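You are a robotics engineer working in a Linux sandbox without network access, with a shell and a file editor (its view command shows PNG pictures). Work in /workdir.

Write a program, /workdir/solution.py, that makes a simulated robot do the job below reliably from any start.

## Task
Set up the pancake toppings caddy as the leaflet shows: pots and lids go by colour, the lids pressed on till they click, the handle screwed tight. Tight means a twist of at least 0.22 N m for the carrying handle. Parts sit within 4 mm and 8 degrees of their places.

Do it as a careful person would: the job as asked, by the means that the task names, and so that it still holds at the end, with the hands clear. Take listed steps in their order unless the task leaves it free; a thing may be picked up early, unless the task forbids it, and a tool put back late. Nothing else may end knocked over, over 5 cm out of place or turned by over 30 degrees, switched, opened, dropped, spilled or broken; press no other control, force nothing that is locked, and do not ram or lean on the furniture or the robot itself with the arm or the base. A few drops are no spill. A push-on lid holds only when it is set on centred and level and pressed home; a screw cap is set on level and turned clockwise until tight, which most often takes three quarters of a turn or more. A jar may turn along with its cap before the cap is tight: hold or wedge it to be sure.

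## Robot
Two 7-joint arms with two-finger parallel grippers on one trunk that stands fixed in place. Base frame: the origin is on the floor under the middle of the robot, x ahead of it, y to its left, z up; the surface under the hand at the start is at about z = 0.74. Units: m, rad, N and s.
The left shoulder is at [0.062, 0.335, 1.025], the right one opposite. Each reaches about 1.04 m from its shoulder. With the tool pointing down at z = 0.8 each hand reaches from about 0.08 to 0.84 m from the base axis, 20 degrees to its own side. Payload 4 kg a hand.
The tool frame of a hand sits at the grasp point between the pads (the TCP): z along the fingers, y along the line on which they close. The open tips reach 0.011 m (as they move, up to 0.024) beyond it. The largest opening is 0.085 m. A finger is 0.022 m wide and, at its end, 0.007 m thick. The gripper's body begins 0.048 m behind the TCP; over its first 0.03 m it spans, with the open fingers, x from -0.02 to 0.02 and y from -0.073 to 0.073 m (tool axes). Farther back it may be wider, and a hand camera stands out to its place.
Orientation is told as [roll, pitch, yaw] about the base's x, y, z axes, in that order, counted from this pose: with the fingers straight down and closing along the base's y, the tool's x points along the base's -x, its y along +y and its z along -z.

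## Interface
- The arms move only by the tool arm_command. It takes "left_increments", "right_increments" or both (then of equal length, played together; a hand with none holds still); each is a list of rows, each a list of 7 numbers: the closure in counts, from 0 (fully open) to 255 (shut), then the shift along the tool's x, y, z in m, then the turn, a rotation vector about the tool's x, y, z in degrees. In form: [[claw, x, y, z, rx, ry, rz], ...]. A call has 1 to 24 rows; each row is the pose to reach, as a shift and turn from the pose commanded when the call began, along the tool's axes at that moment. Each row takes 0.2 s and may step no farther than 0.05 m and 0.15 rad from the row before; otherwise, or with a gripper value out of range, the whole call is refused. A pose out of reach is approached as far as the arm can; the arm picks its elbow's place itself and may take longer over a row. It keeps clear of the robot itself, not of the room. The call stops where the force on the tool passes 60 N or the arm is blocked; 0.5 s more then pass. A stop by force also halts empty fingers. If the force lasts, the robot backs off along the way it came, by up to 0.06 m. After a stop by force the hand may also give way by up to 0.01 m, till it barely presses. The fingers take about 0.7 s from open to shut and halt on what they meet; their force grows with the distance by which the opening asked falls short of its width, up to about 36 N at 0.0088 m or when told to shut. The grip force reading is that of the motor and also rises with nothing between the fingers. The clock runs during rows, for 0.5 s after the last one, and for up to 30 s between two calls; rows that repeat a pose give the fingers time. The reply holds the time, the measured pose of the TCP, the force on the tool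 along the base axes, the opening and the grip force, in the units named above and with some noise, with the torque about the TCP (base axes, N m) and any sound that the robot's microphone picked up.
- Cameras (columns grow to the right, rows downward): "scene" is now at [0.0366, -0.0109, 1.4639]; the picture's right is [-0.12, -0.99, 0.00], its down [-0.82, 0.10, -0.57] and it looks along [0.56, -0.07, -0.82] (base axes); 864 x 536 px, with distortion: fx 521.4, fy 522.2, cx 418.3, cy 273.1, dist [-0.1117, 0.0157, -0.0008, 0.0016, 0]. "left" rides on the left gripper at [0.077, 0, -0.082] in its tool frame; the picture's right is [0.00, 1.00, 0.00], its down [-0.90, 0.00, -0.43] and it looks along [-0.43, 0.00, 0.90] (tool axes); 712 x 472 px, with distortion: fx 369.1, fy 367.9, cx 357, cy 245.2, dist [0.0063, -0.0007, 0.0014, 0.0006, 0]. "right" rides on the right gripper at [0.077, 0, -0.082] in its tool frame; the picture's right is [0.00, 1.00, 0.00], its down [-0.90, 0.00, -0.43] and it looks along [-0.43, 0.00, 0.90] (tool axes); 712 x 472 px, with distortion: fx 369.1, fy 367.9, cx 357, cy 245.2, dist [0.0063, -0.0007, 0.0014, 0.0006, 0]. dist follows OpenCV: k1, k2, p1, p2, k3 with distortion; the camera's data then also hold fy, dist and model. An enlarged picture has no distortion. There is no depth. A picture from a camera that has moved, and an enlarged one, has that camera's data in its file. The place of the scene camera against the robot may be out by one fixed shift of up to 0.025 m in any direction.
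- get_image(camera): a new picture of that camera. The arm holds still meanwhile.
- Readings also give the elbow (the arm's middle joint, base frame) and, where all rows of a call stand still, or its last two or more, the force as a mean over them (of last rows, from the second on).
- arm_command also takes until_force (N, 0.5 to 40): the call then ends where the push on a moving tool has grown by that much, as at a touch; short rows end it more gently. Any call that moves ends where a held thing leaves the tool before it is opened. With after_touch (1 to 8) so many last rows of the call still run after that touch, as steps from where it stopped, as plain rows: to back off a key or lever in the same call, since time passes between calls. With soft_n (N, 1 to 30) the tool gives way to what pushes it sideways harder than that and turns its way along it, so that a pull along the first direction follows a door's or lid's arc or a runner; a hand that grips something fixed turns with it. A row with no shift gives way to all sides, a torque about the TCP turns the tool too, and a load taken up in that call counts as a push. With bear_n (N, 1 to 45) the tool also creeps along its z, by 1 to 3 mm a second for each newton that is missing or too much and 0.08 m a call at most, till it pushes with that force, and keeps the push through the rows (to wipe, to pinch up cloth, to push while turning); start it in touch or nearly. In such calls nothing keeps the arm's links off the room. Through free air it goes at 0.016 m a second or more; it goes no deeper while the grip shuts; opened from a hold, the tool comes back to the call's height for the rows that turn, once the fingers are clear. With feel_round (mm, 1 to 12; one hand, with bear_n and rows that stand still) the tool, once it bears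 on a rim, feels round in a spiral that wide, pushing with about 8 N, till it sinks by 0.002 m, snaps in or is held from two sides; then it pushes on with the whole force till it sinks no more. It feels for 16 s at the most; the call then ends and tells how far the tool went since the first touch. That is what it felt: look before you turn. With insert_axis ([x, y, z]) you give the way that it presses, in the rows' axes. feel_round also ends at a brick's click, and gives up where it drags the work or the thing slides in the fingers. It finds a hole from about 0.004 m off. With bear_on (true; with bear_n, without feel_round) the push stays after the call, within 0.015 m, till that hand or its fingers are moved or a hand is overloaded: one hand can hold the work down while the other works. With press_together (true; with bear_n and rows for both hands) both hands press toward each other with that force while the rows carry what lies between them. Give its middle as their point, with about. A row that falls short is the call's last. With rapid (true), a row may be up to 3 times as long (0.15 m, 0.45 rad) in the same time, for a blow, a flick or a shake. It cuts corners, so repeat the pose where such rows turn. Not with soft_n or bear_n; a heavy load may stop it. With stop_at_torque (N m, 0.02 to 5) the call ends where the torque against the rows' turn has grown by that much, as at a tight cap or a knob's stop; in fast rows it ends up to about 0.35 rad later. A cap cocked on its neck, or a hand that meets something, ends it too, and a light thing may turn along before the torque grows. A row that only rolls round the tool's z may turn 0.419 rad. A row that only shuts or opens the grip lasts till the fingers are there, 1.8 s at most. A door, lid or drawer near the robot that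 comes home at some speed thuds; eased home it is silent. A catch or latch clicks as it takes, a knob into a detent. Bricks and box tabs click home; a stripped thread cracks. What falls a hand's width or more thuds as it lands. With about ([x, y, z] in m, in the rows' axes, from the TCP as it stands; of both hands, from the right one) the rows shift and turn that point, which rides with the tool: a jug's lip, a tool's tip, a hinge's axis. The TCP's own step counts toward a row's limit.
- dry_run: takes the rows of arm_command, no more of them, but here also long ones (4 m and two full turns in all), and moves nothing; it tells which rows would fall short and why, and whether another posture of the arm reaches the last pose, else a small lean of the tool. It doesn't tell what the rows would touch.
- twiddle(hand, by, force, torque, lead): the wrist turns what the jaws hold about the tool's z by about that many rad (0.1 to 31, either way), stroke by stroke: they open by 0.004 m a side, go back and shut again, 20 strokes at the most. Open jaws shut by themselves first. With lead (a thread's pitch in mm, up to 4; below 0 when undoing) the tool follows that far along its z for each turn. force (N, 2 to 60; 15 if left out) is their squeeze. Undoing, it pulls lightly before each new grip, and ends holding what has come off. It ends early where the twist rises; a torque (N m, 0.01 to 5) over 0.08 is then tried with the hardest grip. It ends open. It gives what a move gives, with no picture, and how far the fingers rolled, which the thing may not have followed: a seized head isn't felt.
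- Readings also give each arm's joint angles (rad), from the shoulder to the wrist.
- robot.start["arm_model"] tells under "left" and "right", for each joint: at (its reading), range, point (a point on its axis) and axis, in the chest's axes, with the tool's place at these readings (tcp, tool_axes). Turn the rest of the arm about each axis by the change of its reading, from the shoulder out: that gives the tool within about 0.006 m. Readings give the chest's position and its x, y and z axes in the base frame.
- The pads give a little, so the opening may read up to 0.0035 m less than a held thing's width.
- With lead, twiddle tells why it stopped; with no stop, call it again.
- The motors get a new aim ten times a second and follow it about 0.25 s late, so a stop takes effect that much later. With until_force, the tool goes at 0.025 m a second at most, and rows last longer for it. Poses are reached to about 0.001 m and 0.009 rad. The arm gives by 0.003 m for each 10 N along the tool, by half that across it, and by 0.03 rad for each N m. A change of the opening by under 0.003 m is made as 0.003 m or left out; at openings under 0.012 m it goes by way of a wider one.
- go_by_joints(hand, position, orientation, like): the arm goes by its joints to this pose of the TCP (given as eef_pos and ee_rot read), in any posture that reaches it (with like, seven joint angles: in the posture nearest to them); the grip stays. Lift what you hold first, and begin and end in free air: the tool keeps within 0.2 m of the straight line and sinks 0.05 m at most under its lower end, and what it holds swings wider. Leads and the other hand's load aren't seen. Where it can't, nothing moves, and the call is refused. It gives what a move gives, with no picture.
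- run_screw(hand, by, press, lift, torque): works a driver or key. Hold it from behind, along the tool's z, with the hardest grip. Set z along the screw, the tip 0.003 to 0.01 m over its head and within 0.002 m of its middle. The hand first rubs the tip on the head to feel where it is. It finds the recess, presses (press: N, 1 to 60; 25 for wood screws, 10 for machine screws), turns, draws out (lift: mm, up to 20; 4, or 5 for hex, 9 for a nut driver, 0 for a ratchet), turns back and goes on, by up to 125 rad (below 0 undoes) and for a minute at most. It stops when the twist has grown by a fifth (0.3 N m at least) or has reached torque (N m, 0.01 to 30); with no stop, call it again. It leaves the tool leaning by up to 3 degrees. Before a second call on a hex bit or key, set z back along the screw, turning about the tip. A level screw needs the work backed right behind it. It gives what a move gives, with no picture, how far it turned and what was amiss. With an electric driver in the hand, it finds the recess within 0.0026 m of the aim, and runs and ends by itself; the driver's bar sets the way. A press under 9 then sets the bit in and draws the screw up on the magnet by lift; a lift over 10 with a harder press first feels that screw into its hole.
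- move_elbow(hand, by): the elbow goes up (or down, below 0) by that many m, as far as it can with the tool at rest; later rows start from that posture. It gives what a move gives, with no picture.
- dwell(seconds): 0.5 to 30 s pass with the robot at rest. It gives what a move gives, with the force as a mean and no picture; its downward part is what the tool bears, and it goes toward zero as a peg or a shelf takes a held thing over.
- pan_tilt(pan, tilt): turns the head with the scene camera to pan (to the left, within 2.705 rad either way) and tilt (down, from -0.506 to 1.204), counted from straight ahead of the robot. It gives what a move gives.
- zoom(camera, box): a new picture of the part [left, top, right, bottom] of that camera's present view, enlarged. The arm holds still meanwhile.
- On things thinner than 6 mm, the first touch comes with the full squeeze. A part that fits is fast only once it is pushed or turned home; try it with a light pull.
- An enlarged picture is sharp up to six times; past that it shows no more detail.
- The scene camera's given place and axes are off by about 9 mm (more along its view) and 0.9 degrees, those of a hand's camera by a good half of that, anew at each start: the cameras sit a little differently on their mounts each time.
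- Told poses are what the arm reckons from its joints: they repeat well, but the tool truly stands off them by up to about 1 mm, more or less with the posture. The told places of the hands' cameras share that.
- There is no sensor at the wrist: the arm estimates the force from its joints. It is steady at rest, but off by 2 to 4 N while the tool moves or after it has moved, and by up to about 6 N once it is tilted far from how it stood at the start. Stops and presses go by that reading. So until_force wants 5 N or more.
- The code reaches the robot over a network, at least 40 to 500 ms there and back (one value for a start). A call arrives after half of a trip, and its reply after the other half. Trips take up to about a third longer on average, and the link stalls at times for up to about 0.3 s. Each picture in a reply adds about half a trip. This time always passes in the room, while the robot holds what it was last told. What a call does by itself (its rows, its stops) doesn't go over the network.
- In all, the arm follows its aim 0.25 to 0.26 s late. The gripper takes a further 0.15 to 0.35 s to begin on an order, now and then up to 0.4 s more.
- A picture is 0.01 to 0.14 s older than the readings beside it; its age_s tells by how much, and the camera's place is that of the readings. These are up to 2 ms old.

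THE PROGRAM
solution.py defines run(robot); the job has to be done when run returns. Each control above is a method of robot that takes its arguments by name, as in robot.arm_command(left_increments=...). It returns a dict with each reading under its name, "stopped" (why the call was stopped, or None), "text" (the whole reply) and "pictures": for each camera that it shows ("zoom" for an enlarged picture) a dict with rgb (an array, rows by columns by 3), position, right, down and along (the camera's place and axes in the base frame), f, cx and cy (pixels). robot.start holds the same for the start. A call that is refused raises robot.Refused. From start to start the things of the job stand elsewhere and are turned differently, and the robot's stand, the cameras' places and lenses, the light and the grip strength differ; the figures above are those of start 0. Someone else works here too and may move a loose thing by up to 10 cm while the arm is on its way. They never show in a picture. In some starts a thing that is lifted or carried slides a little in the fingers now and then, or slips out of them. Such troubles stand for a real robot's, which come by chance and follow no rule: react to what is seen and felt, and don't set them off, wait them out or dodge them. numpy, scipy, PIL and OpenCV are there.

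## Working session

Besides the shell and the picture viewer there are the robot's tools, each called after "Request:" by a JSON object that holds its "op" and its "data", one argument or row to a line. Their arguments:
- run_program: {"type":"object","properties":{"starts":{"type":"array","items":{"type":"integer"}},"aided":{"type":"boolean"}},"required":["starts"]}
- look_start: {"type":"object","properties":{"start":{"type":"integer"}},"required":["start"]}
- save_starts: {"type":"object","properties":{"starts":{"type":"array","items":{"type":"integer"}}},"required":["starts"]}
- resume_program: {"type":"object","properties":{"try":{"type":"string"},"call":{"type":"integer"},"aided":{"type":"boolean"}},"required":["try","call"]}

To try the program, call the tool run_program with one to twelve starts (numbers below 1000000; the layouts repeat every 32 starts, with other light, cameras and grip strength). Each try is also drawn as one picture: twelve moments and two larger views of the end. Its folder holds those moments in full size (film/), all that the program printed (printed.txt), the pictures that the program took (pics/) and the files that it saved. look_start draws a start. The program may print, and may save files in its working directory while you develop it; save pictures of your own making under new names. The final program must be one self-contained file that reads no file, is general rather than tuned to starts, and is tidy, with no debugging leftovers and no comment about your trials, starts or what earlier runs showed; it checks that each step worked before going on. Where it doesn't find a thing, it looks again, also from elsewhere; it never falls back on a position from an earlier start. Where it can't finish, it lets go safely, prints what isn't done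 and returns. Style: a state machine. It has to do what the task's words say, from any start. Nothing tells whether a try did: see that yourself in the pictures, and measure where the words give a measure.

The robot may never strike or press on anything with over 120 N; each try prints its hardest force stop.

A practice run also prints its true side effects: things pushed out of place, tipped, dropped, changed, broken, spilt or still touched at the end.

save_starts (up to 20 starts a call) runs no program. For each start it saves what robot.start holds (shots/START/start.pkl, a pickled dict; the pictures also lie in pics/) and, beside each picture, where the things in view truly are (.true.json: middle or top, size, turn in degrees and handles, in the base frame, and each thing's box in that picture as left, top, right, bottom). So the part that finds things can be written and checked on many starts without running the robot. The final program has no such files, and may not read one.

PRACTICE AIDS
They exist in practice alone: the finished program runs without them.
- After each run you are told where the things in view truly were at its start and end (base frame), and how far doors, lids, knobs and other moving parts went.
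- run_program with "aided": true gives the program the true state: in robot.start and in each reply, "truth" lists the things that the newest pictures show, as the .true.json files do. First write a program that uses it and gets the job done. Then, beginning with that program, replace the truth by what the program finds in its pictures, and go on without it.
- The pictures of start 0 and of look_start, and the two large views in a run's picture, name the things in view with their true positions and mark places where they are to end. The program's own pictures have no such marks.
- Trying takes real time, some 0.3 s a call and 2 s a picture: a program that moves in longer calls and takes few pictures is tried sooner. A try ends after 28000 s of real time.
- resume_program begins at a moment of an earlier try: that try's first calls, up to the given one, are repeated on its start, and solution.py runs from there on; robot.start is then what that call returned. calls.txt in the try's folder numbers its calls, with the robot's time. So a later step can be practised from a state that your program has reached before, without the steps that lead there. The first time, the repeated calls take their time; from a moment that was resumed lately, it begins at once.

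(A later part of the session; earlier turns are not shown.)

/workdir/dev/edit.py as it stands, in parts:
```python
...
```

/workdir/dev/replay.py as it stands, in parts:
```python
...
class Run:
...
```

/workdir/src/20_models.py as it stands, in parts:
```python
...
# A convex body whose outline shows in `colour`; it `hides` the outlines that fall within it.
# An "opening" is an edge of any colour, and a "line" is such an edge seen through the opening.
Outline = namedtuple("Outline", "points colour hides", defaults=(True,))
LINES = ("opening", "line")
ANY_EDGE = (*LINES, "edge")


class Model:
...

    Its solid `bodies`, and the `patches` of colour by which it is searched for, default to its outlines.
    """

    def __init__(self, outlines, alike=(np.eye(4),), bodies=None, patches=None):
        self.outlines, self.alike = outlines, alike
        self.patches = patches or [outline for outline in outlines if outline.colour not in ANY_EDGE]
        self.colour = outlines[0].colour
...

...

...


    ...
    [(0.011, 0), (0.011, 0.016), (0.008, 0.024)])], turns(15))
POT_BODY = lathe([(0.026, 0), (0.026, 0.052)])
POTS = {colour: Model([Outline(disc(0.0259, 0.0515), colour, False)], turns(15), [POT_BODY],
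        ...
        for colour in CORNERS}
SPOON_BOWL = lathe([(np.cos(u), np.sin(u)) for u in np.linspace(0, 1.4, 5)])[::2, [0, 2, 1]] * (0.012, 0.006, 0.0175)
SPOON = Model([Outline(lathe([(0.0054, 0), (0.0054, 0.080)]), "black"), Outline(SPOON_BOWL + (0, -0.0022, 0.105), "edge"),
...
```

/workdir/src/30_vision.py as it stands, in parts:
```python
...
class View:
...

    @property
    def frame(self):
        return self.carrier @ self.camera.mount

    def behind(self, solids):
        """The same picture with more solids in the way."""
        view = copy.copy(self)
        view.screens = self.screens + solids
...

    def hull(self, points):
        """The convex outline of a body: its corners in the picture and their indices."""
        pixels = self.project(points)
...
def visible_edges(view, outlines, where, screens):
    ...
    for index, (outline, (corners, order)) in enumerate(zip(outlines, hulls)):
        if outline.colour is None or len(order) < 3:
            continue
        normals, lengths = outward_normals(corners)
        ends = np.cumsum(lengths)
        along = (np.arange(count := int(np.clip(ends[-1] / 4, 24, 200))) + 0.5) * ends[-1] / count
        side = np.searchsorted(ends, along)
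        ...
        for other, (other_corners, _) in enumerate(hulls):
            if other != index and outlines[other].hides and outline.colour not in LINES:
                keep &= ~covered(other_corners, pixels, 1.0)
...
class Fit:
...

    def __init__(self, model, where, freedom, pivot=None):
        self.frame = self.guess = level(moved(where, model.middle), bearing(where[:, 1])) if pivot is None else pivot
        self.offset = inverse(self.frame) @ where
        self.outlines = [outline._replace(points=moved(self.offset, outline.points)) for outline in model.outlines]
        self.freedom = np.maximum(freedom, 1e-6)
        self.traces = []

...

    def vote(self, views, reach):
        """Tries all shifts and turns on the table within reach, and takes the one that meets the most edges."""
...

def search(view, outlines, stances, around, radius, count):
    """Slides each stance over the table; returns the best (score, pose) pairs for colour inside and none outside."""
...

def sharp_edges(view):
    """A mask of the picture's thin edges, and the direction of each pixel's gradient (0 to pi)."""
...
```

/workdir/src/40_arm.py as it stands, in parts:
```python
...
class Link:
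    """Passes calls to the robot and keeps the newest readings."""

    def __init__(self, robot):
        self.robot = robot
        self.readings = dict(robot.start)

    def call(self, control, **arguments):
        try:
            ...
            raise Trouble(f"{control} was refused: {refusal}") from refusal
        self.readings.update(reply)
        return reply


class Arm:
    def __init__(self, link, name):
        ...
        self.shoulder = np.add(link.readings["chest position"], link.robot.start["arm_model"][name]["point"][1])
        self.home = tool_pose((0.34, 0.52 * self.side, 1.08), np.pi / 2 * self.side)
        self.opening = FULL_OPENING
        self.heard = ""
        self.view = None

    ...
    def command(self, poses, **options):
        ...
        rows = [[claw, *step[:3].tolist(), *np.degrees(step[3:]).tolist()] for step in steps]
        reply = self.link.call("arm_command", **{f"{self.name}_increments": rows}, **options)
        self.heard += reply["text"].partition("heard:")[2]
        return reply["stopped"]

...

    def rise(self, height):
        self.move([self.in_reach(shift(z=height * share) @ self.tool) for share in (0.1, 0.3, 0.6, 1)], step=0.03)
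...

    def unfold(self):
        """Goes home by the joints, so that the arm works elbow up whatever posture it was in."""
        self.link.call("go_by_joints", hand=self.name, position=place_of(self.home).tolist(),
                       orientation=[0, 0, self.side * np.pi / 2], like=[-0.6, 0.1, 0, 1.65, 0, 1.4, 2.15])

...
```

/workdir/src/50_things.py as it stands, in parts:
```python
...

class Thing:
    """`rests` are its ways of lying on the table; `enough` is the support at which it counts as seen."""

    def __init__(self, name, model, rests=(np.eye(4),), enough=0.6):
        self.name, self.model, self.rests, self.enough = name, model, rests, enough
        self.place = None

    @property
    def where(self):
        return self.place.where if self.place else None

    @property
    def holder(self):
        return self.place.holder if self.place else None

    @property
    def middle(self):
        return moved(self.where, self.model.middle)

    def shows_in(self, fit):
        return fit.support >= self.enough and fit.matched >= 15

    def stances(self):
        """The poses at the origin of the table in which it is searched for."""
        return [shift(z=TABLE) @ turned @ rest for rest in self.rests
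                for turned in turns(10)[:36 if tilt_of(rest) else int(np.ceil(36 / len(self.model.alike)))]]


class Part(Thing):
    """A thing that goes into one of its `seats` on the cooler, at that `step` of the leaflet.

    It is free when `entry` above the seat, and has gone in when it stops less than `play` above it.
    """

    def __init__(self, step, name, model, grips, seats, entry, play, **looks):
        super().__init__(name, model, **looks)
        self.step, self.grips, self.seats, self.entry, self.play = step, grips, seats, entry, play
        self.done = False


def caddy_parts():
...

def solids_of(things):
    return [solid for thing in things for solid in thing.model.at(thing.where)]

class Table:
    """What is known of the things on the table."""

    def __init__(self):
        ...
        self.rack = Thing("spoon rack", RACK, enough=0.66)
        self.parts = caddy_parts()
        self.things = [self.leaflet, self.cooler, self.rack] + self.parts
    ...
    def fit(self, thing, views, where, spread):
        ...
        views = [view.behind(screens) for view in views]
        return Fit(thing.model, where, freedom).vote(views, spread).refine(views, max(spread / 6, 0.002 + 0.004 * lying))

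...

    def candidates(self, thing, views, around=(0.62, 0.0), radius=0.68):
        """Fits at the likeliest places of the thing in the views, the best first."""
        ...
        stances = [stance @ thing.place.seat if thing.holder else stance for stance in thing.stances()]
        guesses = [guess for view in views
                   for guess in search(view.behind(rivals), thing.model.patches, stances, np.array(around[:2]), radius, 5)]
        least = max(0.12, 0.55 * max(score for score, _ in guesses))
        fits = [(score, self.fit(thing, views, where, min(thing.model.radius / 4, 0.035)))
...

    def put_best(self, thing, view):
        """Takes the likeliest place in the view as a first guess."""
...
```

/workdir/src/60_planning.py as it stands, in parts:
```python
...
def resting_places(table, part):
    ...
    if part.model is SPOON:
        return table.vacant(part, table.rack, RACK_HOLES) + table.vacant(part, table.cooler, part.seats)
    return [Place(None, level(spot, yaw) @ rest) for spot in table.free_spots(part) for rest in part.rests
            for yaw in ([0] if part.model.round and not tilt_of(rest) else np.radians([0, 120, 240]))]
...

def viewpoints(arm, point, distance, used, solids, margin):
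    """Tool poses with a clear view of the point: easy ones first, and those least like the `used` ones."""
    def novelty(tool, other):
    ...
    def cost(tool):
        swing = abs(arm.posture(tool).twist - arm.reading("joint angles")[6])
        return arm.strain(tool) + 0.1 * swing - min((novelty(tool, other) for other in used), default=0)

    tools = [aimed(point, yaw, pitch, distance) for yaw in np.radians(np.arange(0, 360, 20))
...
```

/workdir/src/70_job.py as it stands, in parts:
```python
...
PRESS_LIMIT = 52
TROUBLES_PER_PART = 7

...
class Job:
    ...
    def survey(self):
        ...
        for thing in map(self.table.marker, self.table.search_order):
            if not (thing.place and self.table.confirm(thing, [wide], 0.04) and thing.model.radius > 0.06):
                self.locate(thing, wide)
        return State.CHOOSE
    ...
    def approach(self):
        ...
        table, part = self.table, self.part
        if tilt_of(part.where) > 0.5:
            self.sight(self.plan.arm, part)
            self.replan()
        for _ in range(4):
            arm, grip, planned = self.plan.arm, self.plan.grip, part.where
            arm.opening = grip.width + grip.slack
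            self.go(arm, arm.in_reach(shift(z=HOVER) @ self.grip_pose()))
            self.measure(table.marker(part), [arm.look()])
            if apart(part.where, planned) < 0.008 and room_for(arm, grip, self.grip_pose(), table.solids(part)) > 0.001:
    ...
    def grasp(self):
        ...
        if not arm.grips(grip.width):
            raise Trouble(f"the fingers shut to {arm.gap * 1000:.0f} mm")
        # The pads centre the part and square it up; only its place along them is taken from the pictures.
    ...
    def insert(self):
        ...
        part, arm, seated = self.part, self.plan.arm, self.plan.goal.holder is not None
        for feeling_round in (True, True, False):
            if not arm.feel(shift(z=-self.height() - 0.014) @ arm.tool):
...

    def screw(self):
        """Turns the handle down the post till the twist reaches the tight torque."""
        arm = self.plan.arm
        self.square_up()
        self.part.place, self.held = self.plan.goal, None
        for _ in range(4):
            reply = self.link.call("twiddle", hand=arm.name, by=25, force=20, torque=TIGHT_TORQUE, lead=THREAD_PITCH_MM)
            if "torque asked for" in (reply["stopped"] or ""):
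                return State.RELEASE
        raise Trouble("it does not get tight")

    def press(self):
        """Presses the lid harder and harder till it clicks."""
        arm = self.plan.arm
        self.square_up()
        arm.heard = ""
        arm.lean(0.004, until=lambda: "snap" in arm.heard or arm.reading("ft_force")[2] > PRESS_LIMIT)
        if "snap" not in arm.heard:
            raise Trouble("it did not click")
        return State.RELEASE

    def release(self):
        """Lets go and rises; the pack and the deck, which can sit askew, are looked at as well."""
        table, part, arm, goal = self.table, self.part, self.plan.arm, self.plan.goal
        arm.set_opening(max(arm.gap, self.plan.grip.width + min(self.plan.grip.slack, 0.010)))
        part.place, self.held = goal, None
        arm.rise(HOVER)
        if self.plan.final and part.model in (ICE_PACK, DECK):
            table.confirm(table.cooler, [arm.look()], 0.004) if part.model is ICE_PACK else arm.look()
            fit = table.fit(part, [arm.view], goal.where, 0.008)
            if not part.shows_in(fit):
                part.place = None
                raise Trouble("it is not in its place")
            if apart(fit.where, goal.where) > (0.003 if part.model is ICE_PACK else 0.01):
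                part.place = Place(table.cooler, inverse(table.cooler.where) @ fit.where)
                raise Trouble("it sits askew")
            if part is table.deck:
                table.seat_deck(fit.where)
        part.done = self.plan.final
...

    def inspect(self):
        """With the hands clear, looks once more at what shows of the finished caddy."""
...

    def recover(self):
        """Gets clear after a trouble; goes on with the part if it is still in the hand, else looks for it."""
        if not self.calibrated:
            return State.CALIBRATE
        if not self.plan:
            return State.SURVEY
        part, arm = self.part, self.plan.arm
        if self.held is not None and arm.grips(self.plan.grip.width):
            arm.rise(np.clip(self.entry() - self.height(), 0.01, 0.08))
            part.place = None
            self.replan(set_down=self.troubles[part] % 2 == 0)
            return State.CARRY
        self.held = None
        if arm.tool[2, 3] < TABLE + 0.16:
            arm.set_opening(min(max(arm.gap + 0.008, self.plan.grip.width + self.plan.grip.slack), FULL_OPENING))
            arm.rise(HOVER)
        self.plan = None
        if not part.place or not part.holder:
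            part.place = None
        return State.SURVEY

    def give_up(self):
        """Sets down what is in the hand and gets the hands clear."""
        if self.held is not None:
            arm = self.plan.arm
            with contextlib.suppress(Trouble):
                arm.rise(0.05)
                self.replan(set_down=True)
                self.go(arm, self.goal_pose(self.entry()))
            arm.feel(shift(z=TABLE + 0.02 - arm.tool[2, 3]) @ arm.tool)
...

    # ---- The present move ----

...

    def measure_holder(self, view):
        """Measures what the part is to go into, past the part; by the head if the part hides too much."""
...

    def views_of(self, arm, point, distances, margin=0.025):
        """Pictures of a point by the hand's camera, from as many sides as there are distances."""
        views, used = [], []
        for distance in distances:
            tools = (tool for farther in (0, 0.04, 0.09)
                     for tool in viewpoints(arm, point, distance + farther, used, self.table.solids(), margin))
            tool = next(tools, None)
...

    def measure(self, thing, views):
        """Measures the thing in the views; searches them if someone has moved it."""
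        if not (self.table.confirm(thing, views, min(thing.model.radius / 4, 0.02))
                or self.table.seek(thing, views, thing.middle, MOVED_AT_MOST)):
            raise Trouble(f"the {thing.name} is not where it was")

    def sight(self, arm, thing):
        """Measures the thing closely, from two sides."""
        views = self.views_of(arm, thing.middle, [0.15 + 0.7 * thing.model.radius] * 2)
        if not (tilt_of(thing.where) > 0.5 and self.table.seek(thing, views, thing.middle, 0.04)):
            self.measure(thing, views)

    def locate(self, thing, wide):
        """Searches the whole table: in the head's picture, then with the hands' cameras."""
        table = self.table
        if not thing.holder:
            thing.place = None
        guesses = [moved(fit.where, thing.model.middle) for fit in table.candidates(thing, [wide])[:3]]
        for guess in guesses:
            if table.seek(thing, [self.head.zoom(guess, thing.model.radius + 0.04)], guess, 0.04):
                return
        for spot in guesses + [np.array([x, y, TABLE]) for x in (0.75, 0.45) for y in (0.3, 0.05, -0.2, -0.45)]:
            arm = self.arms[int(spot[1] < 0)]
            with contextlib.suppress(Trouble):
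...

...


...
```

View /tmp/a.png

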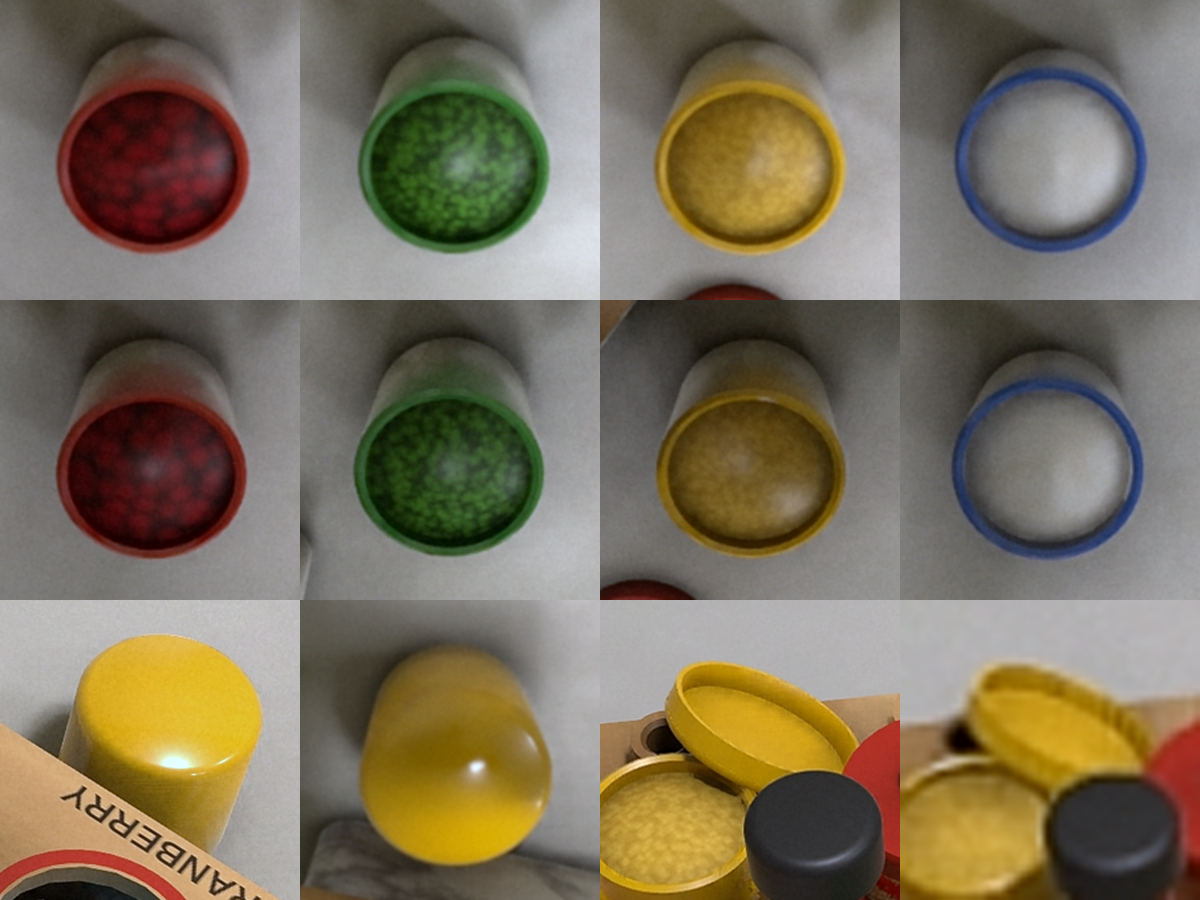

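```bash
cd /workdir && cp -r src /tmp/src_016 && grep -h twiddle runs/01[56]_*/log.txt | cut -c1-150 | sed -E 's/^[0-9|]+ +//' | head -24; grep -h -A1 "SCREW" runs/016_*/log.txt | grep SCREW | cut -c1-100
cat > /tmp/e.py <<'EOF'
exec(open('/workdir/dev/edit.py').read())
# ---- models
sub('20_models.py','''# An "opening" is an edge of any colour, and a "line" is such an edge seen through the opening.
Outline = namedtuple("Outline", "points colour hides", defaults=(True,))
LINES = ("opening", "line")
ANY_EDGE = (*LINES, "edge")
''','''# In place of a colour: an "edge" or "opening" has any colour, a "line" shows only through the opening,
# and a "rim" only to the side from which its points run anticlockwise.
Outline = namedtuple("Outline", "points colour hides", defaults=(True,))
LINES = ("opening", "line")
ANY_EDGE = (*LINES, "edge", "rim")
''')
sub('20_models.py','''    Its solid `bodies`, and the `patches` of colour by which it is searched for, default to its outlines.
    """

    def __init__(self, outlines, alike=(np.eye(4),), bodies=None, patches=None):
        self.outlines, self.alike = outlines, alike
''','''    Its solid `bodies`, the `patches` of colour by which it is searched for, and the outlines
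    that tell how it lies when it has `tumbled`, default to its outlines.
    """

    def __init__(self, outlines, alike=(np.eye(4),), bodies=None, patches=None, tumbled=None):
        self.outlines, self.alike, self.tumbled = outlines, alike, tumbled or outlines
''')
between('20_models.py','POT_BODY =','SPOON_BOWL =','''POT_BODY = lathe([(0.0225, 0), (0.026, 0.0035), (0.026, 0.052)])
POTS = {colour: Model([Outline(disc(0.0259, 0.0515), colour, False)], turns(15), [POT_BODY],
                      [Outline(POT_BODY, colour, False)] + [Outline(disc(0.022, 0.049), "cream")] * (colour == "blue"),
                      [Outline(POT_BODY, colour, False), Outline(disc(0.0233, 0.0515), "rim", False)])
        for colour in CORNERS}
LID_BODIES = [lathe([(0.0287, 0), (0.0287, 0.010)]), lathe([(0.0095, 0.010), (0.0090, 0.024)])]
LID_RIMS = [Outline(disc(0.0088, 0.024), "rim", False), Outline(disc(0.0265, 0)[::-1], "rim", False)]
LIDS = {colour: Model(bodies := [Outline(body, colour) for body in LID_BODIES], turns(15), tumbled=bodies + LID_RIMS)
        for colour in CORNERS}
''')
# ---- vision
sub('30_vision.py','''        if outline.colour is None or len(order) < 3:
            continue
''','''        if outline.colour is None or len(order) < 3:
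            continue
        if outline.colour == "rim" and not view.faces(moved(where, outline.points)):
            continue
''')
sub('30_vision.py','outline.colour not in LINES:','outline.colour not in (*LINES, "rim"):')
sub('30_vision.py','''    def hull(self, points):
''','''    def faces(self, ring):
        """Whether the ring's points run anticlockwise as seen from here, and not nearly edge on."""
        normal, to_eye = np.cross(ring[1] - ring[0], ring[2] - ring[0]), place_of(self.frame) - ring[0]
        return normal @ to_eye > 0.3 * length(normal) * length(to_eye)

    def hull(self, points):
''')
sub('30_vision.py','''    def __init__(self, model, where, freedom, pivot=None):''','''    def __init__(self, model, where, freedom, pivot=None, tumbled=False):''')
sub('30_vision.py','''        self.outlines = [outline._replace(points=moved(self.offset, outline.points)) for outline in model.outlines]
''','''        self.outlines = [outline._replace(points=moved(self.offset, outline.points))
                         for outline in (model.tumbled if tumbled else model.outlines)]
''')
sub('30_vision.py','''    def vote(self, views, reach):''','''    @property
    def merit(self):
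        """For choosing between fits: the points that lie closely on edges, less half of all in sight."""
        return sum(np.sum(edges.found / (1 + (misses(view, edges, self.frame) / 1.5) ** 2) - 0.5)
                   for view, edges in self.traces)

    def vote(self, views, reach):''')
between('30_vision.py','def search(view','def sharp_edges','''class Search:
    """Slides outlines over the table near a point, scoring in one view for their colour inside and none outside."""

    CELL, LAYER, RIM = 0.003, 0.006, 80

    def __init__(self, view, around, radius):
        half = int(radius / self.CELL) + self.RIM
        self.view = view
        self.grid = np.moveaxis(np.mgrid[-half:half + 1, -half:half + 1], 0, -1) * self.CELL + around[:2]
        self.places = self.grid[self.RIM:-self.RIM, self.RIM:-self.RIM]
        self.open = np.ones(view.rgb.shape[:2], np.float32)
        for screen in view.screens:
            cv2.fillConvexPoly(self.open, view.hull(screen.points)[0].astype(np.int32), 0)
        self.colour_map = functools.cache(lambda colour: likeness(view.rgb, colour).astype(np.float32) * self.open)
        self.layer = functools.cache(self.layer)

    def layer(self, colour, index):
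        """The colour as it shows on a level plane."""
        plane = np.dstack([self.grid, np.full(self.grid.shape[:2], index * self.LAYER)])
        pixels = self.view.project(plane).astype(np.float32)
        return cv2.blur(cv2.remap(self.colour_map(colour), pixels[..., 0], pixels[..., 1], cv2.INTER_LINEAR), (3, 3))

    def scores(self, outlines, stance, lifts=1):
        """The stance's score at each of the places, on the table and lifted layer by layer."""
        view, size = self.view, len(self.places)
        middle = view.on_plane([view.size / 2], TABLE)[0] * (1, 1, 0)
        where = pose(middle) @ stance
        edges = visible_edges(view, outlines, where, [])
        scores = np.zeros((lifts, size, size), np.float32)
        for colour, points, pixels, normals in edges:
            some = slice(None, None, len(points) // 24 + 1)
            layers = np.round(moved(where, points[some])[:, 2] / self.LAYER).astype(int)
            for offset, sign in PROBES.get(colour, {-0.003: 1, 0.007: -1}).items():
                probes = view.on_plane(pixels[some] + normals[some] * offset * view.scale(where), layers[:, None] * self.LAYER)
                cells = np.clip(np.round((probes - middle)[:, :2] / self.CELL).astype(int) + self.RIM, 0, 2 * self.RIM)
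                for lift, score in enumerate(scores):
                    total = sum(self.layer(colour, layer + lift)[i:i + size, j:j + size] for (i, j), layer in zip(cells, layers))
                    score += total * (sign / len(layers) / len(edges))
        return scores * np.all((self.places > WORK_AREA[0]) & (self.places < WORK_AREA[1]), axis=-1)

    def best_places(self, outlines, stances, count):
        """The best (score, pose) pairs on the table, each at another place."""
        scores = np.array([self.scores(outlines, stance)[0] for stance in stances])
        best, results = scores.max(0), []
        for _ in range(count):
            i, j = np.unravel_index(best.argmax(), best.shape)
            results.append((best[i, j], shift(*self.places[i, j]) @ stances[scores[:, i, j].argmax()]))
            cv2.circle(best, (int(j), int(i)), 9, -1.0, -1)
        return results


''')
sub('50_things.py','''        guesses = [guess for view in views
                   for guess in search(view.behind(rivals), thing.model.patches, stances, np.array(around[:2]), radius, 5)]
''','''        guesses = [guess for view in views
                   for guess in Search(view.behind(rivals), around, radius).best_places(thing.model.patches, stances, 5)]
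''')
EOF
python3 /tmp/e.py
```

```text
twiddle 15.882 6 None [0.5437, -0.0452, 0.8841] [0.17, 0.13, -0.03]
twiddle 2.496 3 the twist at the wrist rose to the torque asked for [0.5436, -0.0451, 0.8843] [-0.19, 0.02, -0.11]
twiddle 15.882 6 None [0.4666, 0.0545, 0.8844] [0.24, -0.2, -0.02]
twiddle 2.496 3 the twist at the wrist rose to the torque asked for [0.4679, 0.0535, 0.8843] [0.08, -0.37, -0.06]
twiddle 15.882 6 None [0.5112, 0.0284, 0.8848] [-0.04, 0.13, 0.06]
twiddle 2.513 3 the twist at the wrist rose to the torque asked for [0.5109, 0.0281, 0.885] [-0.08, 0.19, 0.08]
twiddle 15.708 6 None [0.5707, -0.0476, 0.8858] [-0.22, 0.18, 0.05]
twiddle 3.351 4 the twist at the wrist rose to the torque asked for [0.5698, -0.0468, 0.8866] [-0.18, -0.1, 0.0]
twiddle 15.533 6 None [0.525, 0.0684, 0.8847] [0.11, -0.19, 0.07]
twiddle 3.368 4 the twist at the wrist rose to the torque asked for [0.5244, 0.0678, 0.8851] [-0.15, 0.05, 0.06]
twiddle 15.882 6 None [0.5824, -0.0306, 0.8844] [-0.07, 0.17, 0.1]
twiddle 3.176 4 the twist at the wrist rose to the torque asked for [0.5823, -0.0305, 0.885] [-0.46, 0.16, -0.01]
twiddle 16.406 6 None [0.3843, -0.1687, 0.8845] [0.33, 0.04, -0.04]
twiddle 2.496 3 the twist at the wrist rose to the torque asked for [0.3843, -0.1688, 0.8843] [0.33, 0.21, -0.09]
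twiddle 15.708 6 None [0.5299, -0.1088, 0.8843] [0.04, -0.07, -0.04]
twiddle 3.456 4 the twist at the wrist rose to the torque asked for [0.5296, -0.1082, 0.8854] [0.04, 0.08, -0.1]
twiddle 15.882 6 None [0.45, -0.0192, 0.8847] [0.1, -0.46, 0.24]
twiddle 2.513 3 the twist at the wrist rose to the torque asked for [0.4497, -0.0187, 0.8846] [0.05, -0.26, 0.06]
twiddle 15.533 6 None [0.554, -0.0, 0.8856] [-0.03, 0.06, 0.12]
twiddle 3.526 4 the twist at the wrist rose to the torque asked for [0.5542, -0.0, 0.8866] [-0.08, -0.08, 0.12]
twiddle 15.533 6 None [0.5876, 0.028, 0.885] [-0.12, -0.24, 0.07]
twiddle 3.526 4 the twist at the wrist rose to the torque asked for [0.5876, 0.0274, 0.8858] [0.11, 0.02, -0.09]
twiddle 15.882 6 None [0.5437, -0.0464, 0.8845] [-0.08, 0.37, 0.11]
twiddle 2.496 3 the twist at the wrist rose to the torque asked for [0.5434, -0.0455, 0.8848] [0.18, 0.2, -0.06]
205|353 SCREW handle at (0.4 0.2 4.4)0.3d F[ 1.3  1.9 -0.2]
213|378 SCREW handle at (-0.7 0.5 4.3)0.4d F[-0.2  1.1  1. ]
210|377 SCREW handle at (-0.7 -0.3 4.4)0.3d F[-2.4  0.9  1.5]
175|331 SCREW handle at (0.4 -0.3 4.2)0.5d F[0.  1.2 0.7]
182|320 SCREW handle at (0.4 1.0 4.6)0.3d F[-0.5  1.2 -0.7]
209|384 SCREW handle at (0.5 -0.2 4.3)0.1d F[ 0.4 -0.1  0.2]
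180|327 SCREW handle at (0.5 0.2 4.4)0.3d F[ 2.8 -0.2 -0.5]
180|327 SCREW handle at (-0.4 1.1 4.0)0.2d F[-3.3  1.6  2.7]
```

```bash
cd /workdir && cat > /tmp/e.py <<'EOF'
exec(open('/workdir/dev/edit.py').read())
between('50_things.py','HANDLE_LYING =','def grips_from_above','''UPRIGHT = np.eye(4)


def tipped(model, degrees):
    """The model's pose when it is tipped over that far and touches the floor, with its middle over the origin."""
    rotation = turn("x", np.radians(degrees))
    x, y, _ = moved(rotation, model.middle)
    return shift(-x, -y, -moved(rotation, model.points)[:, 2].min()) @ rotation


def attitudes(model, step, most=180, spins=(UPRIGHT,)):
    """Poses on the floor for all ways of leaning up to `most` degrees, about `step` degrees apart."""
    poses = []
    for tilt in range(0, most + 1, step):
        count = max(round(360 / step * np.sin(np.radians(tilt))), 1)
        poses += [heading @ tipped(model, tilt) @ spin for heading in turns(360 / count) for spin in spins]
    return poses


''')
between('50_things.py','def handle_grips','class Place','''def grips_aslant(width, height, pitches, beyond=0.007, cost=0.0):
    """Grips across a round part's axis at that height, pitched from the axis to either side; none of them is final."""
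    tools = [tool_pose((0, 0, height), 0, side * pitch) for pitch in np.radians(pitches) for side in (1, -1)]
    return [Grip(tool @ shift(z=beyond - finger_reach(width)), width, 0.012, cost, False) for tool in tools]


def spoon_grips_aslant():
    """Grips on the stem from the face or back of the bowl, with the fingers clear of what the spoon lies on."""
    tips = [turn("z", yaw) @ tool_pose((0, 0, 0.058), 0, side * pitch) @ shift(side * 0.004 / np.cos(pitch) * -1)
            for yaw in (np.pi / 2, -np.pi / 2) for pitch in np.radians((35, 47, 59)) for side in (1, -1)]
    return tips


''')
EOF
python3 - <<'EOF'
exec(open('/workdir/dev/lib.py').read())
print(tool_pose((0,0,0),0,0.5)[:3,:3])
print(HANDLE_LYING, moved(HANDLE_LYING,HANDLE.points)[:,2].min(), moved(HANDLE_LYING,HANDLE.middle))
EOF
```

```text
[[-0.8776  0.     -0.4794]
 [ 0.      1.      0.    ]
 [ 0.4794  0.     -0.8776]]
[[ 0.1305  0.      0.9914 -0.032 ]
 [ 0.      1.      0.      0.    ]
 [-0.9914  0.      0.1305  0.0111]
 [ 0.      0.      0.      1.    ]] -0.0006112764703861545 [-0.0003  0.      0.0153]
```

```bash
cd /workdir && cat > /tmp/e2.py <<'EOF'
exec(open('/workdir/dev/edit.py').read())
between('50_things.py','HANDLE_LYING =','def grips_from_above','''UPRIGHT = np.eye(4)


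def tipped(model, degrees):
    """The model's pose when it is tipped over that far and touches the floor, with its middle over the origin."""
    rotation = turn("z", np.pi / 2) @ turn("x", np.radians(degrees))
    x, y, _ = moved(rotation, model.middle)
    return shift(-x, -y, -moved(rotation, model.points)[:, 2].min()) @ rotation


def attitudes(model, step, most=180, spins=(UPRIGHT,)):
    """Poses on the floor for all ways of leaning up to `most` degrees, about `step` degrees apart."""
    return [heading @ tipped(model, tilt) @ spin for tilt in range(0, most + 1, step)
            for heading in turns(360 / max(round(360 / step * np.sin(np.radians(tilt))), 1)) for spin in spins]


''')
between('50_things.py','def handle_grips','class Place','''def grips_aslant(width, height, pitches, beyond=0.007, yaws=(0,), cost=0.0):
    """Grips pitched to either side of a part's axis, whose finger tips pass the axis at that height by `beyond`."""
    return [Grip(tool_pose((0, 0, height), yaw, side * pitch) @ shift(z=beyond - finger_reach(width)),
                 width, 0.012, cost, False)
            for yaw, pitch, side in itertools.product(np.radians(yaws), np.radians(pitches), (1, -1))]


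''')
between('50_things.py','class Thing:','def solids_of','''class Thing:
    """It is searched for on the table in the `sought` poses; `enough` is the support at which it counts as seen."""

    def __init__(self, name, model, sought=(UPRIGHT,), enough=0.6):
        self.name, self.model, self.sought, self.enough = name, model, sought, enough
        self.place = None

    @property
    def where(self):
        return self.place.where if self.place else None

    @property
    def holder(self):
        return self.place.holder if self.place else None

    @property
    def middle(self):
        return moved(self.where, self.model.middle)

    @property
    def tumbled(self):
        """Whether it neither stands on the table nor sits in a holder."""
        return not self.holder and (tilt_of(self.where) > 0.05 or abs(self.where[2, 3] - TABLE) > 0.002)

    def shows_in(self, fit):
        return fit.support >= self.enough and fit.matched >= 15

    def stances(self):
        """The poses at the origin of the table in which it is searched for."""
        return [shift(z=TABLE) @ turned @ rest for rest in self.sought
                for turned in turns(10)[:36 if tilt_of(rest) else int(np.ceil(36 / len(self.model.alike)))]]


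class Part(Thing):
    """A thing that goes into one of its `seats` on the cooler, at that `step` of the leaflet.

    It is free when `entry` above the seat, and has gone in when it stops less than `play` above it.
    It may be set down on the table in its `rests`; after a fall it may lie in any of its `falls`.
    """

    def __init__(self, step, name, model, grips, seats, entry, play, falls, rests=(UPRIGHT,), **looks):
        super().__init__(name, model, **looks)
        self.step, self.grips, self.seats, self.entry, self.play = step, grips, seats, entry, play
        self.falls, self.rests = falls, rests
        self.done = False


LEANS = (0, 12, -12, 24, -24, 36, -36)


def ice_packs():
    grips = grips_from_above(0.054, 0.004, (0, 15, -15, 30, -30, 45, -45), [90], (0.033, -0.033), (0.012, 0.006), (0, 6, -6))
    bays = [shift(x, 0, FLOOR_HEIGHT) for x in BAYS]
    return [Part(2, "ice pack", ICE_PACK, grips, bays, 0.022, 0.0028, attitudes(ICE_PACK, 24, 48, turns(15)[:12]))
            for _ in bays]


def deck():
    return Part(3, "deck", DECK, grips_from_above(0.028, 0.0155, LEANS[:5], range(0, 360, 36)),
                [shift(z=DECK_HEIGHT) @ way for way in turns(180)], 0.052, 0.0035, attitudes(DECK, 0 + 20, 20, turns(15)))


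def handle():
    grips = (grips_from_above(0.036, 0.046, [0]) + grips_aslant(0.036, 0.0545, (30, 42, 55, 68, 82, 100, 118, 145))
             + grips_aslant(0.022, 0.008, (62, 82, 100, 118, 145, 175), cost=1))
    rests = (UPRIGHT, tipped(HANDLE, 82.5))
    return Part(4, "handle", HANDLE, grips, [shift(z=DECK_HEIGHT + 0.029)], 0.024, 0.0075, attitudes(HANDLE, 20), rests,
                sought=rests, enough=0.45)


def pot(colour):
    grips = grips_from_above(0.052, 0.033, LEANS) + grips_aslant(0.052, 0.026, (48, 70, 90, 112, 135, 157, 178), cost=0.5)
    return Part(5, f"{colour} pot", POTS[colour], grips, [shift(*HOLES[colour], POT_HEIGHT)], 0.036, 0.008,
                attitudes(POTS[colour], 18), (UPRIGHT, tipped(POTS[colour], 90)), enough=0.5)


def lid(colour):
    """It is righted by its rim: from its knob onto its side, then onto its edge, from where it falls flat."""
    model = LIDS[colour]
    grips = (grips_from_above(0.019, 0.0115, LEANS, final_pitch=12)
             + grips_aslant(0.0574, 0.005, (20, 45, 70, 88, 100, 122, 145, 170), cost=1))
    return Part(6, f"{colour} lid", model, grips, [shift(*HOLES[colour], POT_HEIGHT + 0.045)], 0.022, 0.006,
                attitudes(model, 18), (UPRIGHT, tipped(model, 52), tipped(model, 144.6)))


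def spoons():
    """A spoon that lies is taken aslant, with the fingers' corners just off the table, and stood in a hole."""
    grips = grips_from_above(0.011, 0.061, LEANS[:3], (0, 180), slacks=(0.018,))
    for pitch in (35, 47, 59):
        beyond = (0.0042 - FINGER_HALF_WIDTH * np.cos(np.radians(pitch))) / np.sin(np.radians(pitch))
        grips += grips_aslant(0.011, 0.070, [pitch], beyond, (90, 270), 0.5)
    sockets = [shift(*socket, FLOOR_HEIGHT) for socket in SOCKETS.values()]
    return [Part(7, "spoon", SPOON, grips, sockets, 0.068, 0.015, attitudes(SPOON, 10), sought=[tipped(SPOON, 90)], enough=0.45)
            for _ in sockets]


''')
sub('50_things.py','attitudes(DECK, 0 + 20, 20, turns(15))','attitudes(DECK, 20, 20, turns(15))')
sub('50_things.py','self.parts = caddy_parts()','self.parts = [*ice_packs(), deck(), handle(), *map(pot, CORNERS), *map(lid, CORNERS), *spoons()]')
sub('50_things.py','''        return Fit(thing.model, where, freedom).vote(''','''        return Fit(thing.model, where, freedom, tumbled=lying).vote(''')
between('50_things.py','    def candidates(self','    def put_best','''    def beside(self, thing):
        """The other things' solids: all, and those that could be taken for this one by their colour."""
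        others = [other for other in self.known() if thing not in (other, other.holder) and other is not thing.holder]
        return solids_of(others), solids_of(other for other in others
                                            if other is self.leaflet or other.model.colour == thing.model.colour)

    def candidates(self, thing, views, around=(0.62, 0.0), radius=0.68):
        """Fits at the likeliest places of the thing on the table, the best first."""
        solids, rivals = self.beside(thing)
        if thing.model.colour in CORNERS and self.deck.place:
            rivals += solids_of([self.deck])
        stances = [stance @ thing.place.seat if thing.holder else stance for stance in thing.stances()]
        guesses = [guess for view in views
                   for guess in Search(view.behind(rivals), around, radius).best_places(thing.model.patches, stances, 5)]
        least = max(0.12, 0.55 * max(score for score, _ in guesses))
        fits = [(score, self.fit(thing, views, where, min(thing.model.radius / 4, 0.035)))
                for score, where in guesses if score > least]
        return [fit for score, fit in sorted(fits, key=lambda item: -item[0] - 2 * item[1].support)
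                if has_room(thing, fit.where, solids)]

    def examine(self, part, views, around, radius):
        """Searches views from several sides for a part that may lie anyhow and on anything; returns whether it was found."""
        part.place = None
        solids, rivals = self.beside(part)
        searches = [Search(view.behind(rivals), around, radius) for view in views]
        guesses = []
        for fall in part.falls:
            scores = sum(search.scores(part.model.patches, shift(z=TABLE) @ fall, 20) for search in searches) / len(views)
            lift, i, j = np.unravel_index(scores.argmax(), scores.shape)
            guesses.append((scores.max(), shift(*searches[0].places[i, j], TABLE + lift * Search.LAYER) @ fall))
        likely = [where for score, where in sorted(guesses, key=lambda item: -item[0])[:24] if score > 0.1]
        seats = [seat.where for seat in self.vacant(part, self.cooler, part.seats)]
        views = [view.behind(solids) for view in views]
        fits = [Fit(part.model, where, (0.01, 0.01, 0.01, 0.3, 0.3, 0.3), tumbled=True).refine(views, 0.008)
                for where in likely + seats]
        fits = [fit for fit in fits if fit.support >= 0.45 and fit.matched >= 40 and has_room(part, fit.where, solids)]
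        if fits:
            self.put(part, settled(part, max(fits, key=lambda fit: fit.merit).where))
        return bool(fits)

''')
sub('50_things.py','''class Table:
''','''def has_room(thing, where, solids):
    """Whether the thing could be there without lying deep within the table or the solids."""
    return clearance(moved(where, thing.model.skin) + (0, 0, 0.004), solids, 0) > -0.006


def settled(part, where):
    """A measured pose without its noise: standing on the table, or turned about a round part's axis till x is level."""
    if tilt_of(where) < 0.14 and abs(where[2, 3] - TABLE) < 0.004:
        return level((*where[:2, 3], TABLE), bearing(where[:, 0]))
    return where if part.model in (ICE_PACK, DECK) else where @ turn("z", np.arctan2(-where[2, 0], where[2, 1]))


class Table:
''')
sub('50_things.py','''    def put_best(self''','''    def measure_spin(self, spoon, views):
        """Finds which way a spoon faces in its hole; returns whether it stands there at all."""
        views = [view.behind(self.solids(spoon)) for view in views]
        fit = max((Fit(SPOON, spoon.where @ way, (0.001, 0.001, 0.0003, 0, 0, 0.5)).refine(views, 0.003) for way in turns(30)),
                  key=lambda fit: fit.merit)
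        spin = bearing((inverse(spoon.where) @ fit.where)[:, 0])
        spoon.place = spoon.place._replace(seat=spoon.place.seat @ turn("z", spin))
        return spoon.shows_in(fit)

    def put_best(self''')
# ---- planning
sub('60_planning.py','''        return table.vacant(part, table.rack, RACK_HOLES) + table.vacant(part, table.cooler, part.seats)
''','''        holes = table.vacant(part, table.rack, RACK_HOLES) + table.vacant(part, table.cooler, part.seats)
        return [hole._replace(seat=hole.seat @ way) for hole in holes for way in turns(30)]
''')
sub('60_planning.py','''def viewpoints(arm, point, distance, used, solids, margin):
    """Tool poses with a clear view of the point: easy ones first, and those least like the `used` ones."""''','''def viewpoints(arm, point, distance, slant, used, solids, margin):
    """Tool poses with a clear view of the point: first the easy ones near that slant, least like the `used` ones."""''')
sub('60_planning.py','''        return arm.strain(tool) + 0.1 * swing - min((novelty(tool, other) for other in used), default=0)
''','''        return (arm.strain(tool) - 3 * lean_of(tool) + 3 * abs(np.arcsin(tool[2, 0]) + slant) + 0.1 * swing
                - min((novelty(tool, other) for other in used), default=0))
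''')
# ---- arm
sub('40_arm.py','''        self.readings = dict(robot.start)
''','''        self.readings = dict(robot.start)
        self.heard = ""
''')
sub('40_arm.py','''        self.readings.update(reply)
''','''        self.readings.update(reply)
        self.heard += reply["text"].partition("heard:")[2]
''')
sub('40_arm.py','''        self.heard = ""
        self.view = None''','''        self.view = None''')
sub('40_arm.py','''        reply = self.link.call("arm_command", **{f"{self.name}_increments": rows}, **options)
        self.heard += reply["text"].partition("heard:")[2]
        return reply["stopped"]''','''        return self.link.call("arm_command", **{f"{self.name}_increments": rows}, **options)["stopped"]''')
sub('40_arm.py','"""Passes calls to the robot and keeps the newest readings."""','"""Passes calls to the robot, and keeps the newest readings and the sounds."""')
sub('40_arm.py','tool_pose((0.34, 0.52 * self.side, 1.08)','tool_pose((0.37, 0.58 * self.side, 1.08)')
between('40_arm.py','    def rise(self','    def unfold','''    def rise(self, height, draw=0.0):
        """Goes straight up, after drawing back along the fingers by `draw`."""
        drawn = self.tool @ shift(z=-draw)
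        self.move([self.in_reach(shift(z=height * share) @ drawn) for share in (0 if draw else 0.1, 0.3, 0.6, 1)], step=0.03)

    def is_contorted(self):
        """Whether the joints have left the elbow-up posture that the plans count on."""
        _, shoulder, swivel, _, roll, bend, _ = self.reading("joint angles")
        return shoulder < 0 or abs(swivel) > 0.6 or bend < 0 or abs(roll) > 2

''')
sub('40_arm.py','like=[-0.6, 0.1, 0, 1.65, 0, 1.4, 2.15]','like=[-0.65, 0.25, 0, 1.55, 0, 1.35, 2.2]')
EOF
python3 /tmp/e2.py && grep -n "HANDLE_LYING\|caddy_parts" -r src dev/lib.py dev/debug.py dev/t18.py; grep -n "rivals" src/50_things.py | head; python3 - <<'EOF'
exec(open('/workdir/dev/lib.py').read())
import time; t=time.time(); T=Table(); print(time.time()-t,[(p.name,len(p.falls),len(p.grips)) for p in T.parts[1:10:1]],len(T.parts[-1].falls))
EOF
```

```text
258:        solids, rivals = self.beside(thing)
260:            rivals += solids_of([self.deck])
263:                   for guess in Search(view.behind(rivals), around, radius).best_places(thing.model.patches, stances, 5)]
273:        solids, rivals = self.beside(part)
274:        searches = [Search(view.behind(rivals), around, radius) for view in views]
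0.12410664558410645 [('ice pack', 216, 84), ('deck', 168, 50), ('handle', 106, 29), ('red pot', 128, 21), ('green pot', 128, 21), ('yellow pot', 128, 21), ('blue pot', 128, 21), ('red lid', 128, 23), ('green lid', 128, 23)] 412
```

```bash
cd /workdir && cat > /tmp/e3.py <<'EOF'
exec(open('/workdir/dev/edit.py').read())
sub('50_things.py','''        part.place = None
        solids, rivals = self.beside(part)''','''        solids, rivals = self.beside(part)''')
sub('50_things.py','''            self.put(part, settled(part, max(fits, key=lambda fit: fit.merit).where))''','''            part.place = Place(None, settled(part, max(fits, key=lambda fit: fit.merit).where))''')
J='70_job.py'
sub(J,'TROUBLES_PER_PART = 7','SPIN_TOLERANCE = 0.075\nTROUBLES_PER_PART = 10')
between(J,'''        if tilt_of(part.where) > 0.5:
            self.sight(self.plan.arm, part)''','''            arm, grip, planned''','''        for _ in range(4):
            if part.tumbled:
                self.sight(self.plan.arm, part)
                self.replan()
''')
sub(J,'''            raise Trouble(f"the fingers shut to''','''            part.place = None
            raise Trouble(f"the fingers shut to''')
sub(J,'''        for feeling_round in (True, True, False):''','''        self.link.heard = ""
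        for feeling_round in (True, True, False):''')
between(J,'    def screw(self)','    def inspect(self)','''    def screw(self):
        """Turns the handle down the post till the twist reaches the tight torque."""
        arm, turned = self.plan.arm, 0.0
        self.square_up()
        self.part.place, self.held = self.plan.goal, None
        for _ in range(4):
            reply = self.link.call("twiddle", hand=arm.name, by=25, force=20, torque=TIGHT_TORQUE, lead=THREAD_PITCH_MM)
            turned += reply["fingers rolled"]
            if "torque asked for" in (reply["stopped"] or ""):
                if turned > 2 * np.pi:
                    return State.RELEASE
                self.link.call("twiddle", hand=arm.name, by=-turned - np.pi, force=40, lead=-THREAD_PITCH_MM)
                raise Trouble("it is cocked on the thread")
        raise Trouble("it does not get tight")

    def press(self):
        """Presses the lid harder and harder till it clicks, unless it has clicked on the way down."""
        arm = self.plan.arm
        if "snap" not in self.link.heard:
            self.square_up()
            arm.lean(0.004, until=lambda: "snap" in self.link.heard or arm.reading("ft_force")[2] > PRESS_LIMIT)
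        if "snap" not in self.link.heard:
            raise Trouble("it did not click")
        return State.RELEASE

    def release(self):
        """Lets go and rises; the parts that can sit askew are looked at as well."""
        part = self.part
        part.place = self.plan.goal
        self.let_go()
        if part.model is SPOON:
            self.check_spoon()
        elif self.plan.final and part.model in (ICE_PACK, DECK):
            self.check_seat()
        part.done = self.plan.final
        return State.CHOOSE

''')
between(J,'    def recover(self)','    # ---- The present move','''    def recover(self):
        """Gets clear after a trouble; goes on with the part if it is still well held, else looks for it."""
        if not self.calibrated:
            return State.CALIBRATE
        if not self.plan:
            return State.SURVEY
        part, arm = self.part, self.plan.arm
        if self.held is not None:
            part.place = None
            with contextlib.suppress(Trouble):
                self.check_hold()
                arm.rise(np.clip(self.entry() - self.height(), 0.01, 0.08))
                if arm.is_contorted():
                    self.travel(arm, arm.home)
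                    arm.unfold()
                self.replan(set_down=self.troubles[part] % 2 == 0)
                return State.CARRY
        self.clear_hand()
        self.plan = None
        return State.SURVEY

    def give_up(self):
        """Lays down what is in the hand and gets the hands clear."""
        if self.plan:
            self.clear_hand()
        self.park()
        return State.END

''')
sub(J,'''    def measure_holder(self, view):''','''    def let_go(self):
        arm, grip = self.plan.arm, self.plan.grip
        arm.set_opening(max(arm.gap, grip.width + grip.slack))
        self.held = None
        arm.rise(HOVER - 0.012, draw=0.012)

    def clear_hand(self):
        """Lays whatever still hangs in the fingers on bare table, opens them and rises."""
        arm = self.plan.arm
        if self.held is not None and arm.gap > arm.opening + 0.002:
            self.held = shift(z=0.05) @ self.held
            tools = [pose(spot + (0, 0, 0.2), arm.tool[:3, :3]) for spot in self.table.free_spots(self.part)]
            with contextlib.suppress(Trouble):
                self.go(arm, min(tools, key=lambda tool: arm.strain(tool) + 3 * apart(tool, arm.tool), default=arm.tool))
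            arm.feel(shift(z=TABLE + 0.01 - moved(arm.tool, arm.hand.skin)[:, 2].min()) @ arm.tool)
        if self.held is not None or arm.tool[2, 3] < TABLE + 0.16:
            self.let_go()

    def check_seat(self):
        """Measures the ice pack or the deck where it was let go."""
        table, part, goal, view = self.table, self.part, self.plan.goal, self.plan.arm.look()
        if part is not table.deck:
            table.confirm(table.cooler, [view], 0.004)
        fit = table.fit(part, [view], goal.where, 0.008)
        if not part.shows_in(fit):
            part.place = None
            raise Trouble("it is not in its place")
        if apart(fit.where, goal.where) > (0.01 if part is table.deck else 0.003):
            part.place = Place(table.cooler, inverse(table.cooler.where) @ fit.where)
            raise Trouble("it sits askew")
        if part is table.deck:
            table.seat_deck(fit.where)

    def check_spoon(self):
        """Measures which way the spoon faces, for it can spin between the pads."""
        table, part, goal = self.table, self.part, self.plan.goal
        views = self.views_of(self.plan.arm, moved(part.where, (0, 0, 0.1)), (0.155, 0.155))
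        table.confirm(table.marker(part), views, 0.004)
        if not table.measure_spin(part, views):
            part.place = None
            raise Trouble("it does not stand in its hole")
        if self.plan.final and abs(bearing((inverse(goal.seat) @ part.place.seat)[:, 0])) > SPIN_TOLERANCE:
            raise Trouble("it faces the wrong way")

    def measure_holder(self, view):''')
between(J,'    def views_of(self','        views, used','''    def views_of(self, arm, point, distances, margin=0.025, slant=0.0):
        """Pictures of a point by the hand's camera, from as many sides as there are distances."""
''')
sub(J,'viewpoints(arm, point, distance + farther, used,','viewpoints(arm, point, distance + farther, slant, used,')
between(J,'    def measure(self, thing','    def review(self)','''    def measure(self, thing, views):
        """Measures the thing in the views; searches them if someone has moved it."""
        table = self.table
        if not table.confirm(thing, views, min(thing.model.radius / 4, 0.02)):
            if thing.tumbled or not table.seek(thing, views, thing.middle, MOVED_AT_MOST):
                raise Trouble(f"the {thing.name} is not where it was")

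    def sight(self, arm, thing):
        """Measures the thing closely, from two sides; from three if it has tumbled."""
        distances = [0.15 + 0.7 * thing.model.radius] * (2 + thing.tumbled)
        views = self.views_of(arm, thing.middle, distances, slant=0.25 * thing.tumbled)
        if not (thing.tumbled and self.table.examine(thing, views, thing.middle, 0.06)):
            self.measure(thing, views)

    def locate(self, thing, wide):
        """Searches the whole table: in the head's picture, then with the hands' cameras.

        A part that has given trouble may have fallen over, so only a hand's pictures count for it.
        """
        table, doubtful = self.table, thing in self.table.parts and not thing.done and self.troubles[thing]
        if not thing.holder:
            thing.place = None
        spots = [moved(fit.where, thing.model.middle) for fit in table.candidates(thing, [wide])[:3]]
        if doubtful:
            spots.insert(1, table.cooler.middle)
        elif any(table.seek(thing, [self.head.zoom(spot, thing.model.radius + 0.04)], spot, 0.04) for spot in spots):
            return
        for spot in spots + [np.array([x, y, TABLE]) for x in (0.75, 0.45) for y in (0.3, 0.05, -0.2, -0.45)]:
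            arm = self.arms[int(spot[1] < 0)]
            with contextlib.suppress(Trouble):
                views = self.views_of(arm, spot, (0.28, 0.28, 0.28), margin=0.06, slant=0.25)
                if doubtful and table.examine(thing, views, spot, 0.2):
                    return self.sight(arm, thing)
                if table.seek(thing, views, spot, 0.2):
                    return
        raise Trouble(f"the {thing.name} is nowhere to be seen")

''')
sub(J,'''if thing.place and not thing.holder and table.marker(thing) is thing:''','''if thing.place and not thing.tumbled and table.marker(thing) is thing:''')
sub(J,'''            if not (thing.place and self.table.confirm(thing, [wide], 0.04) and thing.model.radius > 0.06):
                self.locate(thing, wide)''','''            large = thing.model.radius > 0.065 and not self.troubles[thing]
            if not (large and thing.place and self.table.confirm(thing, [wide], 0.04)):
                self.locate(thing, wide)''')
EOF
python3 /tmp/e3.py && python3 - <<'EOF'
exec(open('/workdir/dev/lib.py').read())
print(SPOON.radius,ICE_PACK.radius,HANDLE.radius)
EOF
grep -n "def survey" -A 12 src/70_job.py
```

```text
0.06148758004670536 0.07089605066574584 0.03562695608664878
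84:    def survey(self):
85-        """Finds everything that is not in the caddy yet."""
86-        self.park()
87-        wide = self.head.look()
88-        for thing in map(self.table.marker, self.table.search_order):
89-            large = thing.model.radius > 0.065 and not self.troubles[thing]
90-            if not (large and thing.place and self.table.confirm(thing, [wide], 0.04)):
91-                self.locate(thing, wide)
92-        return State.CHOOSE
93-
94-    def choose(self):
95-        """Takes up the easiest part of the leaflet's next step."""
96-        table = self.table
```

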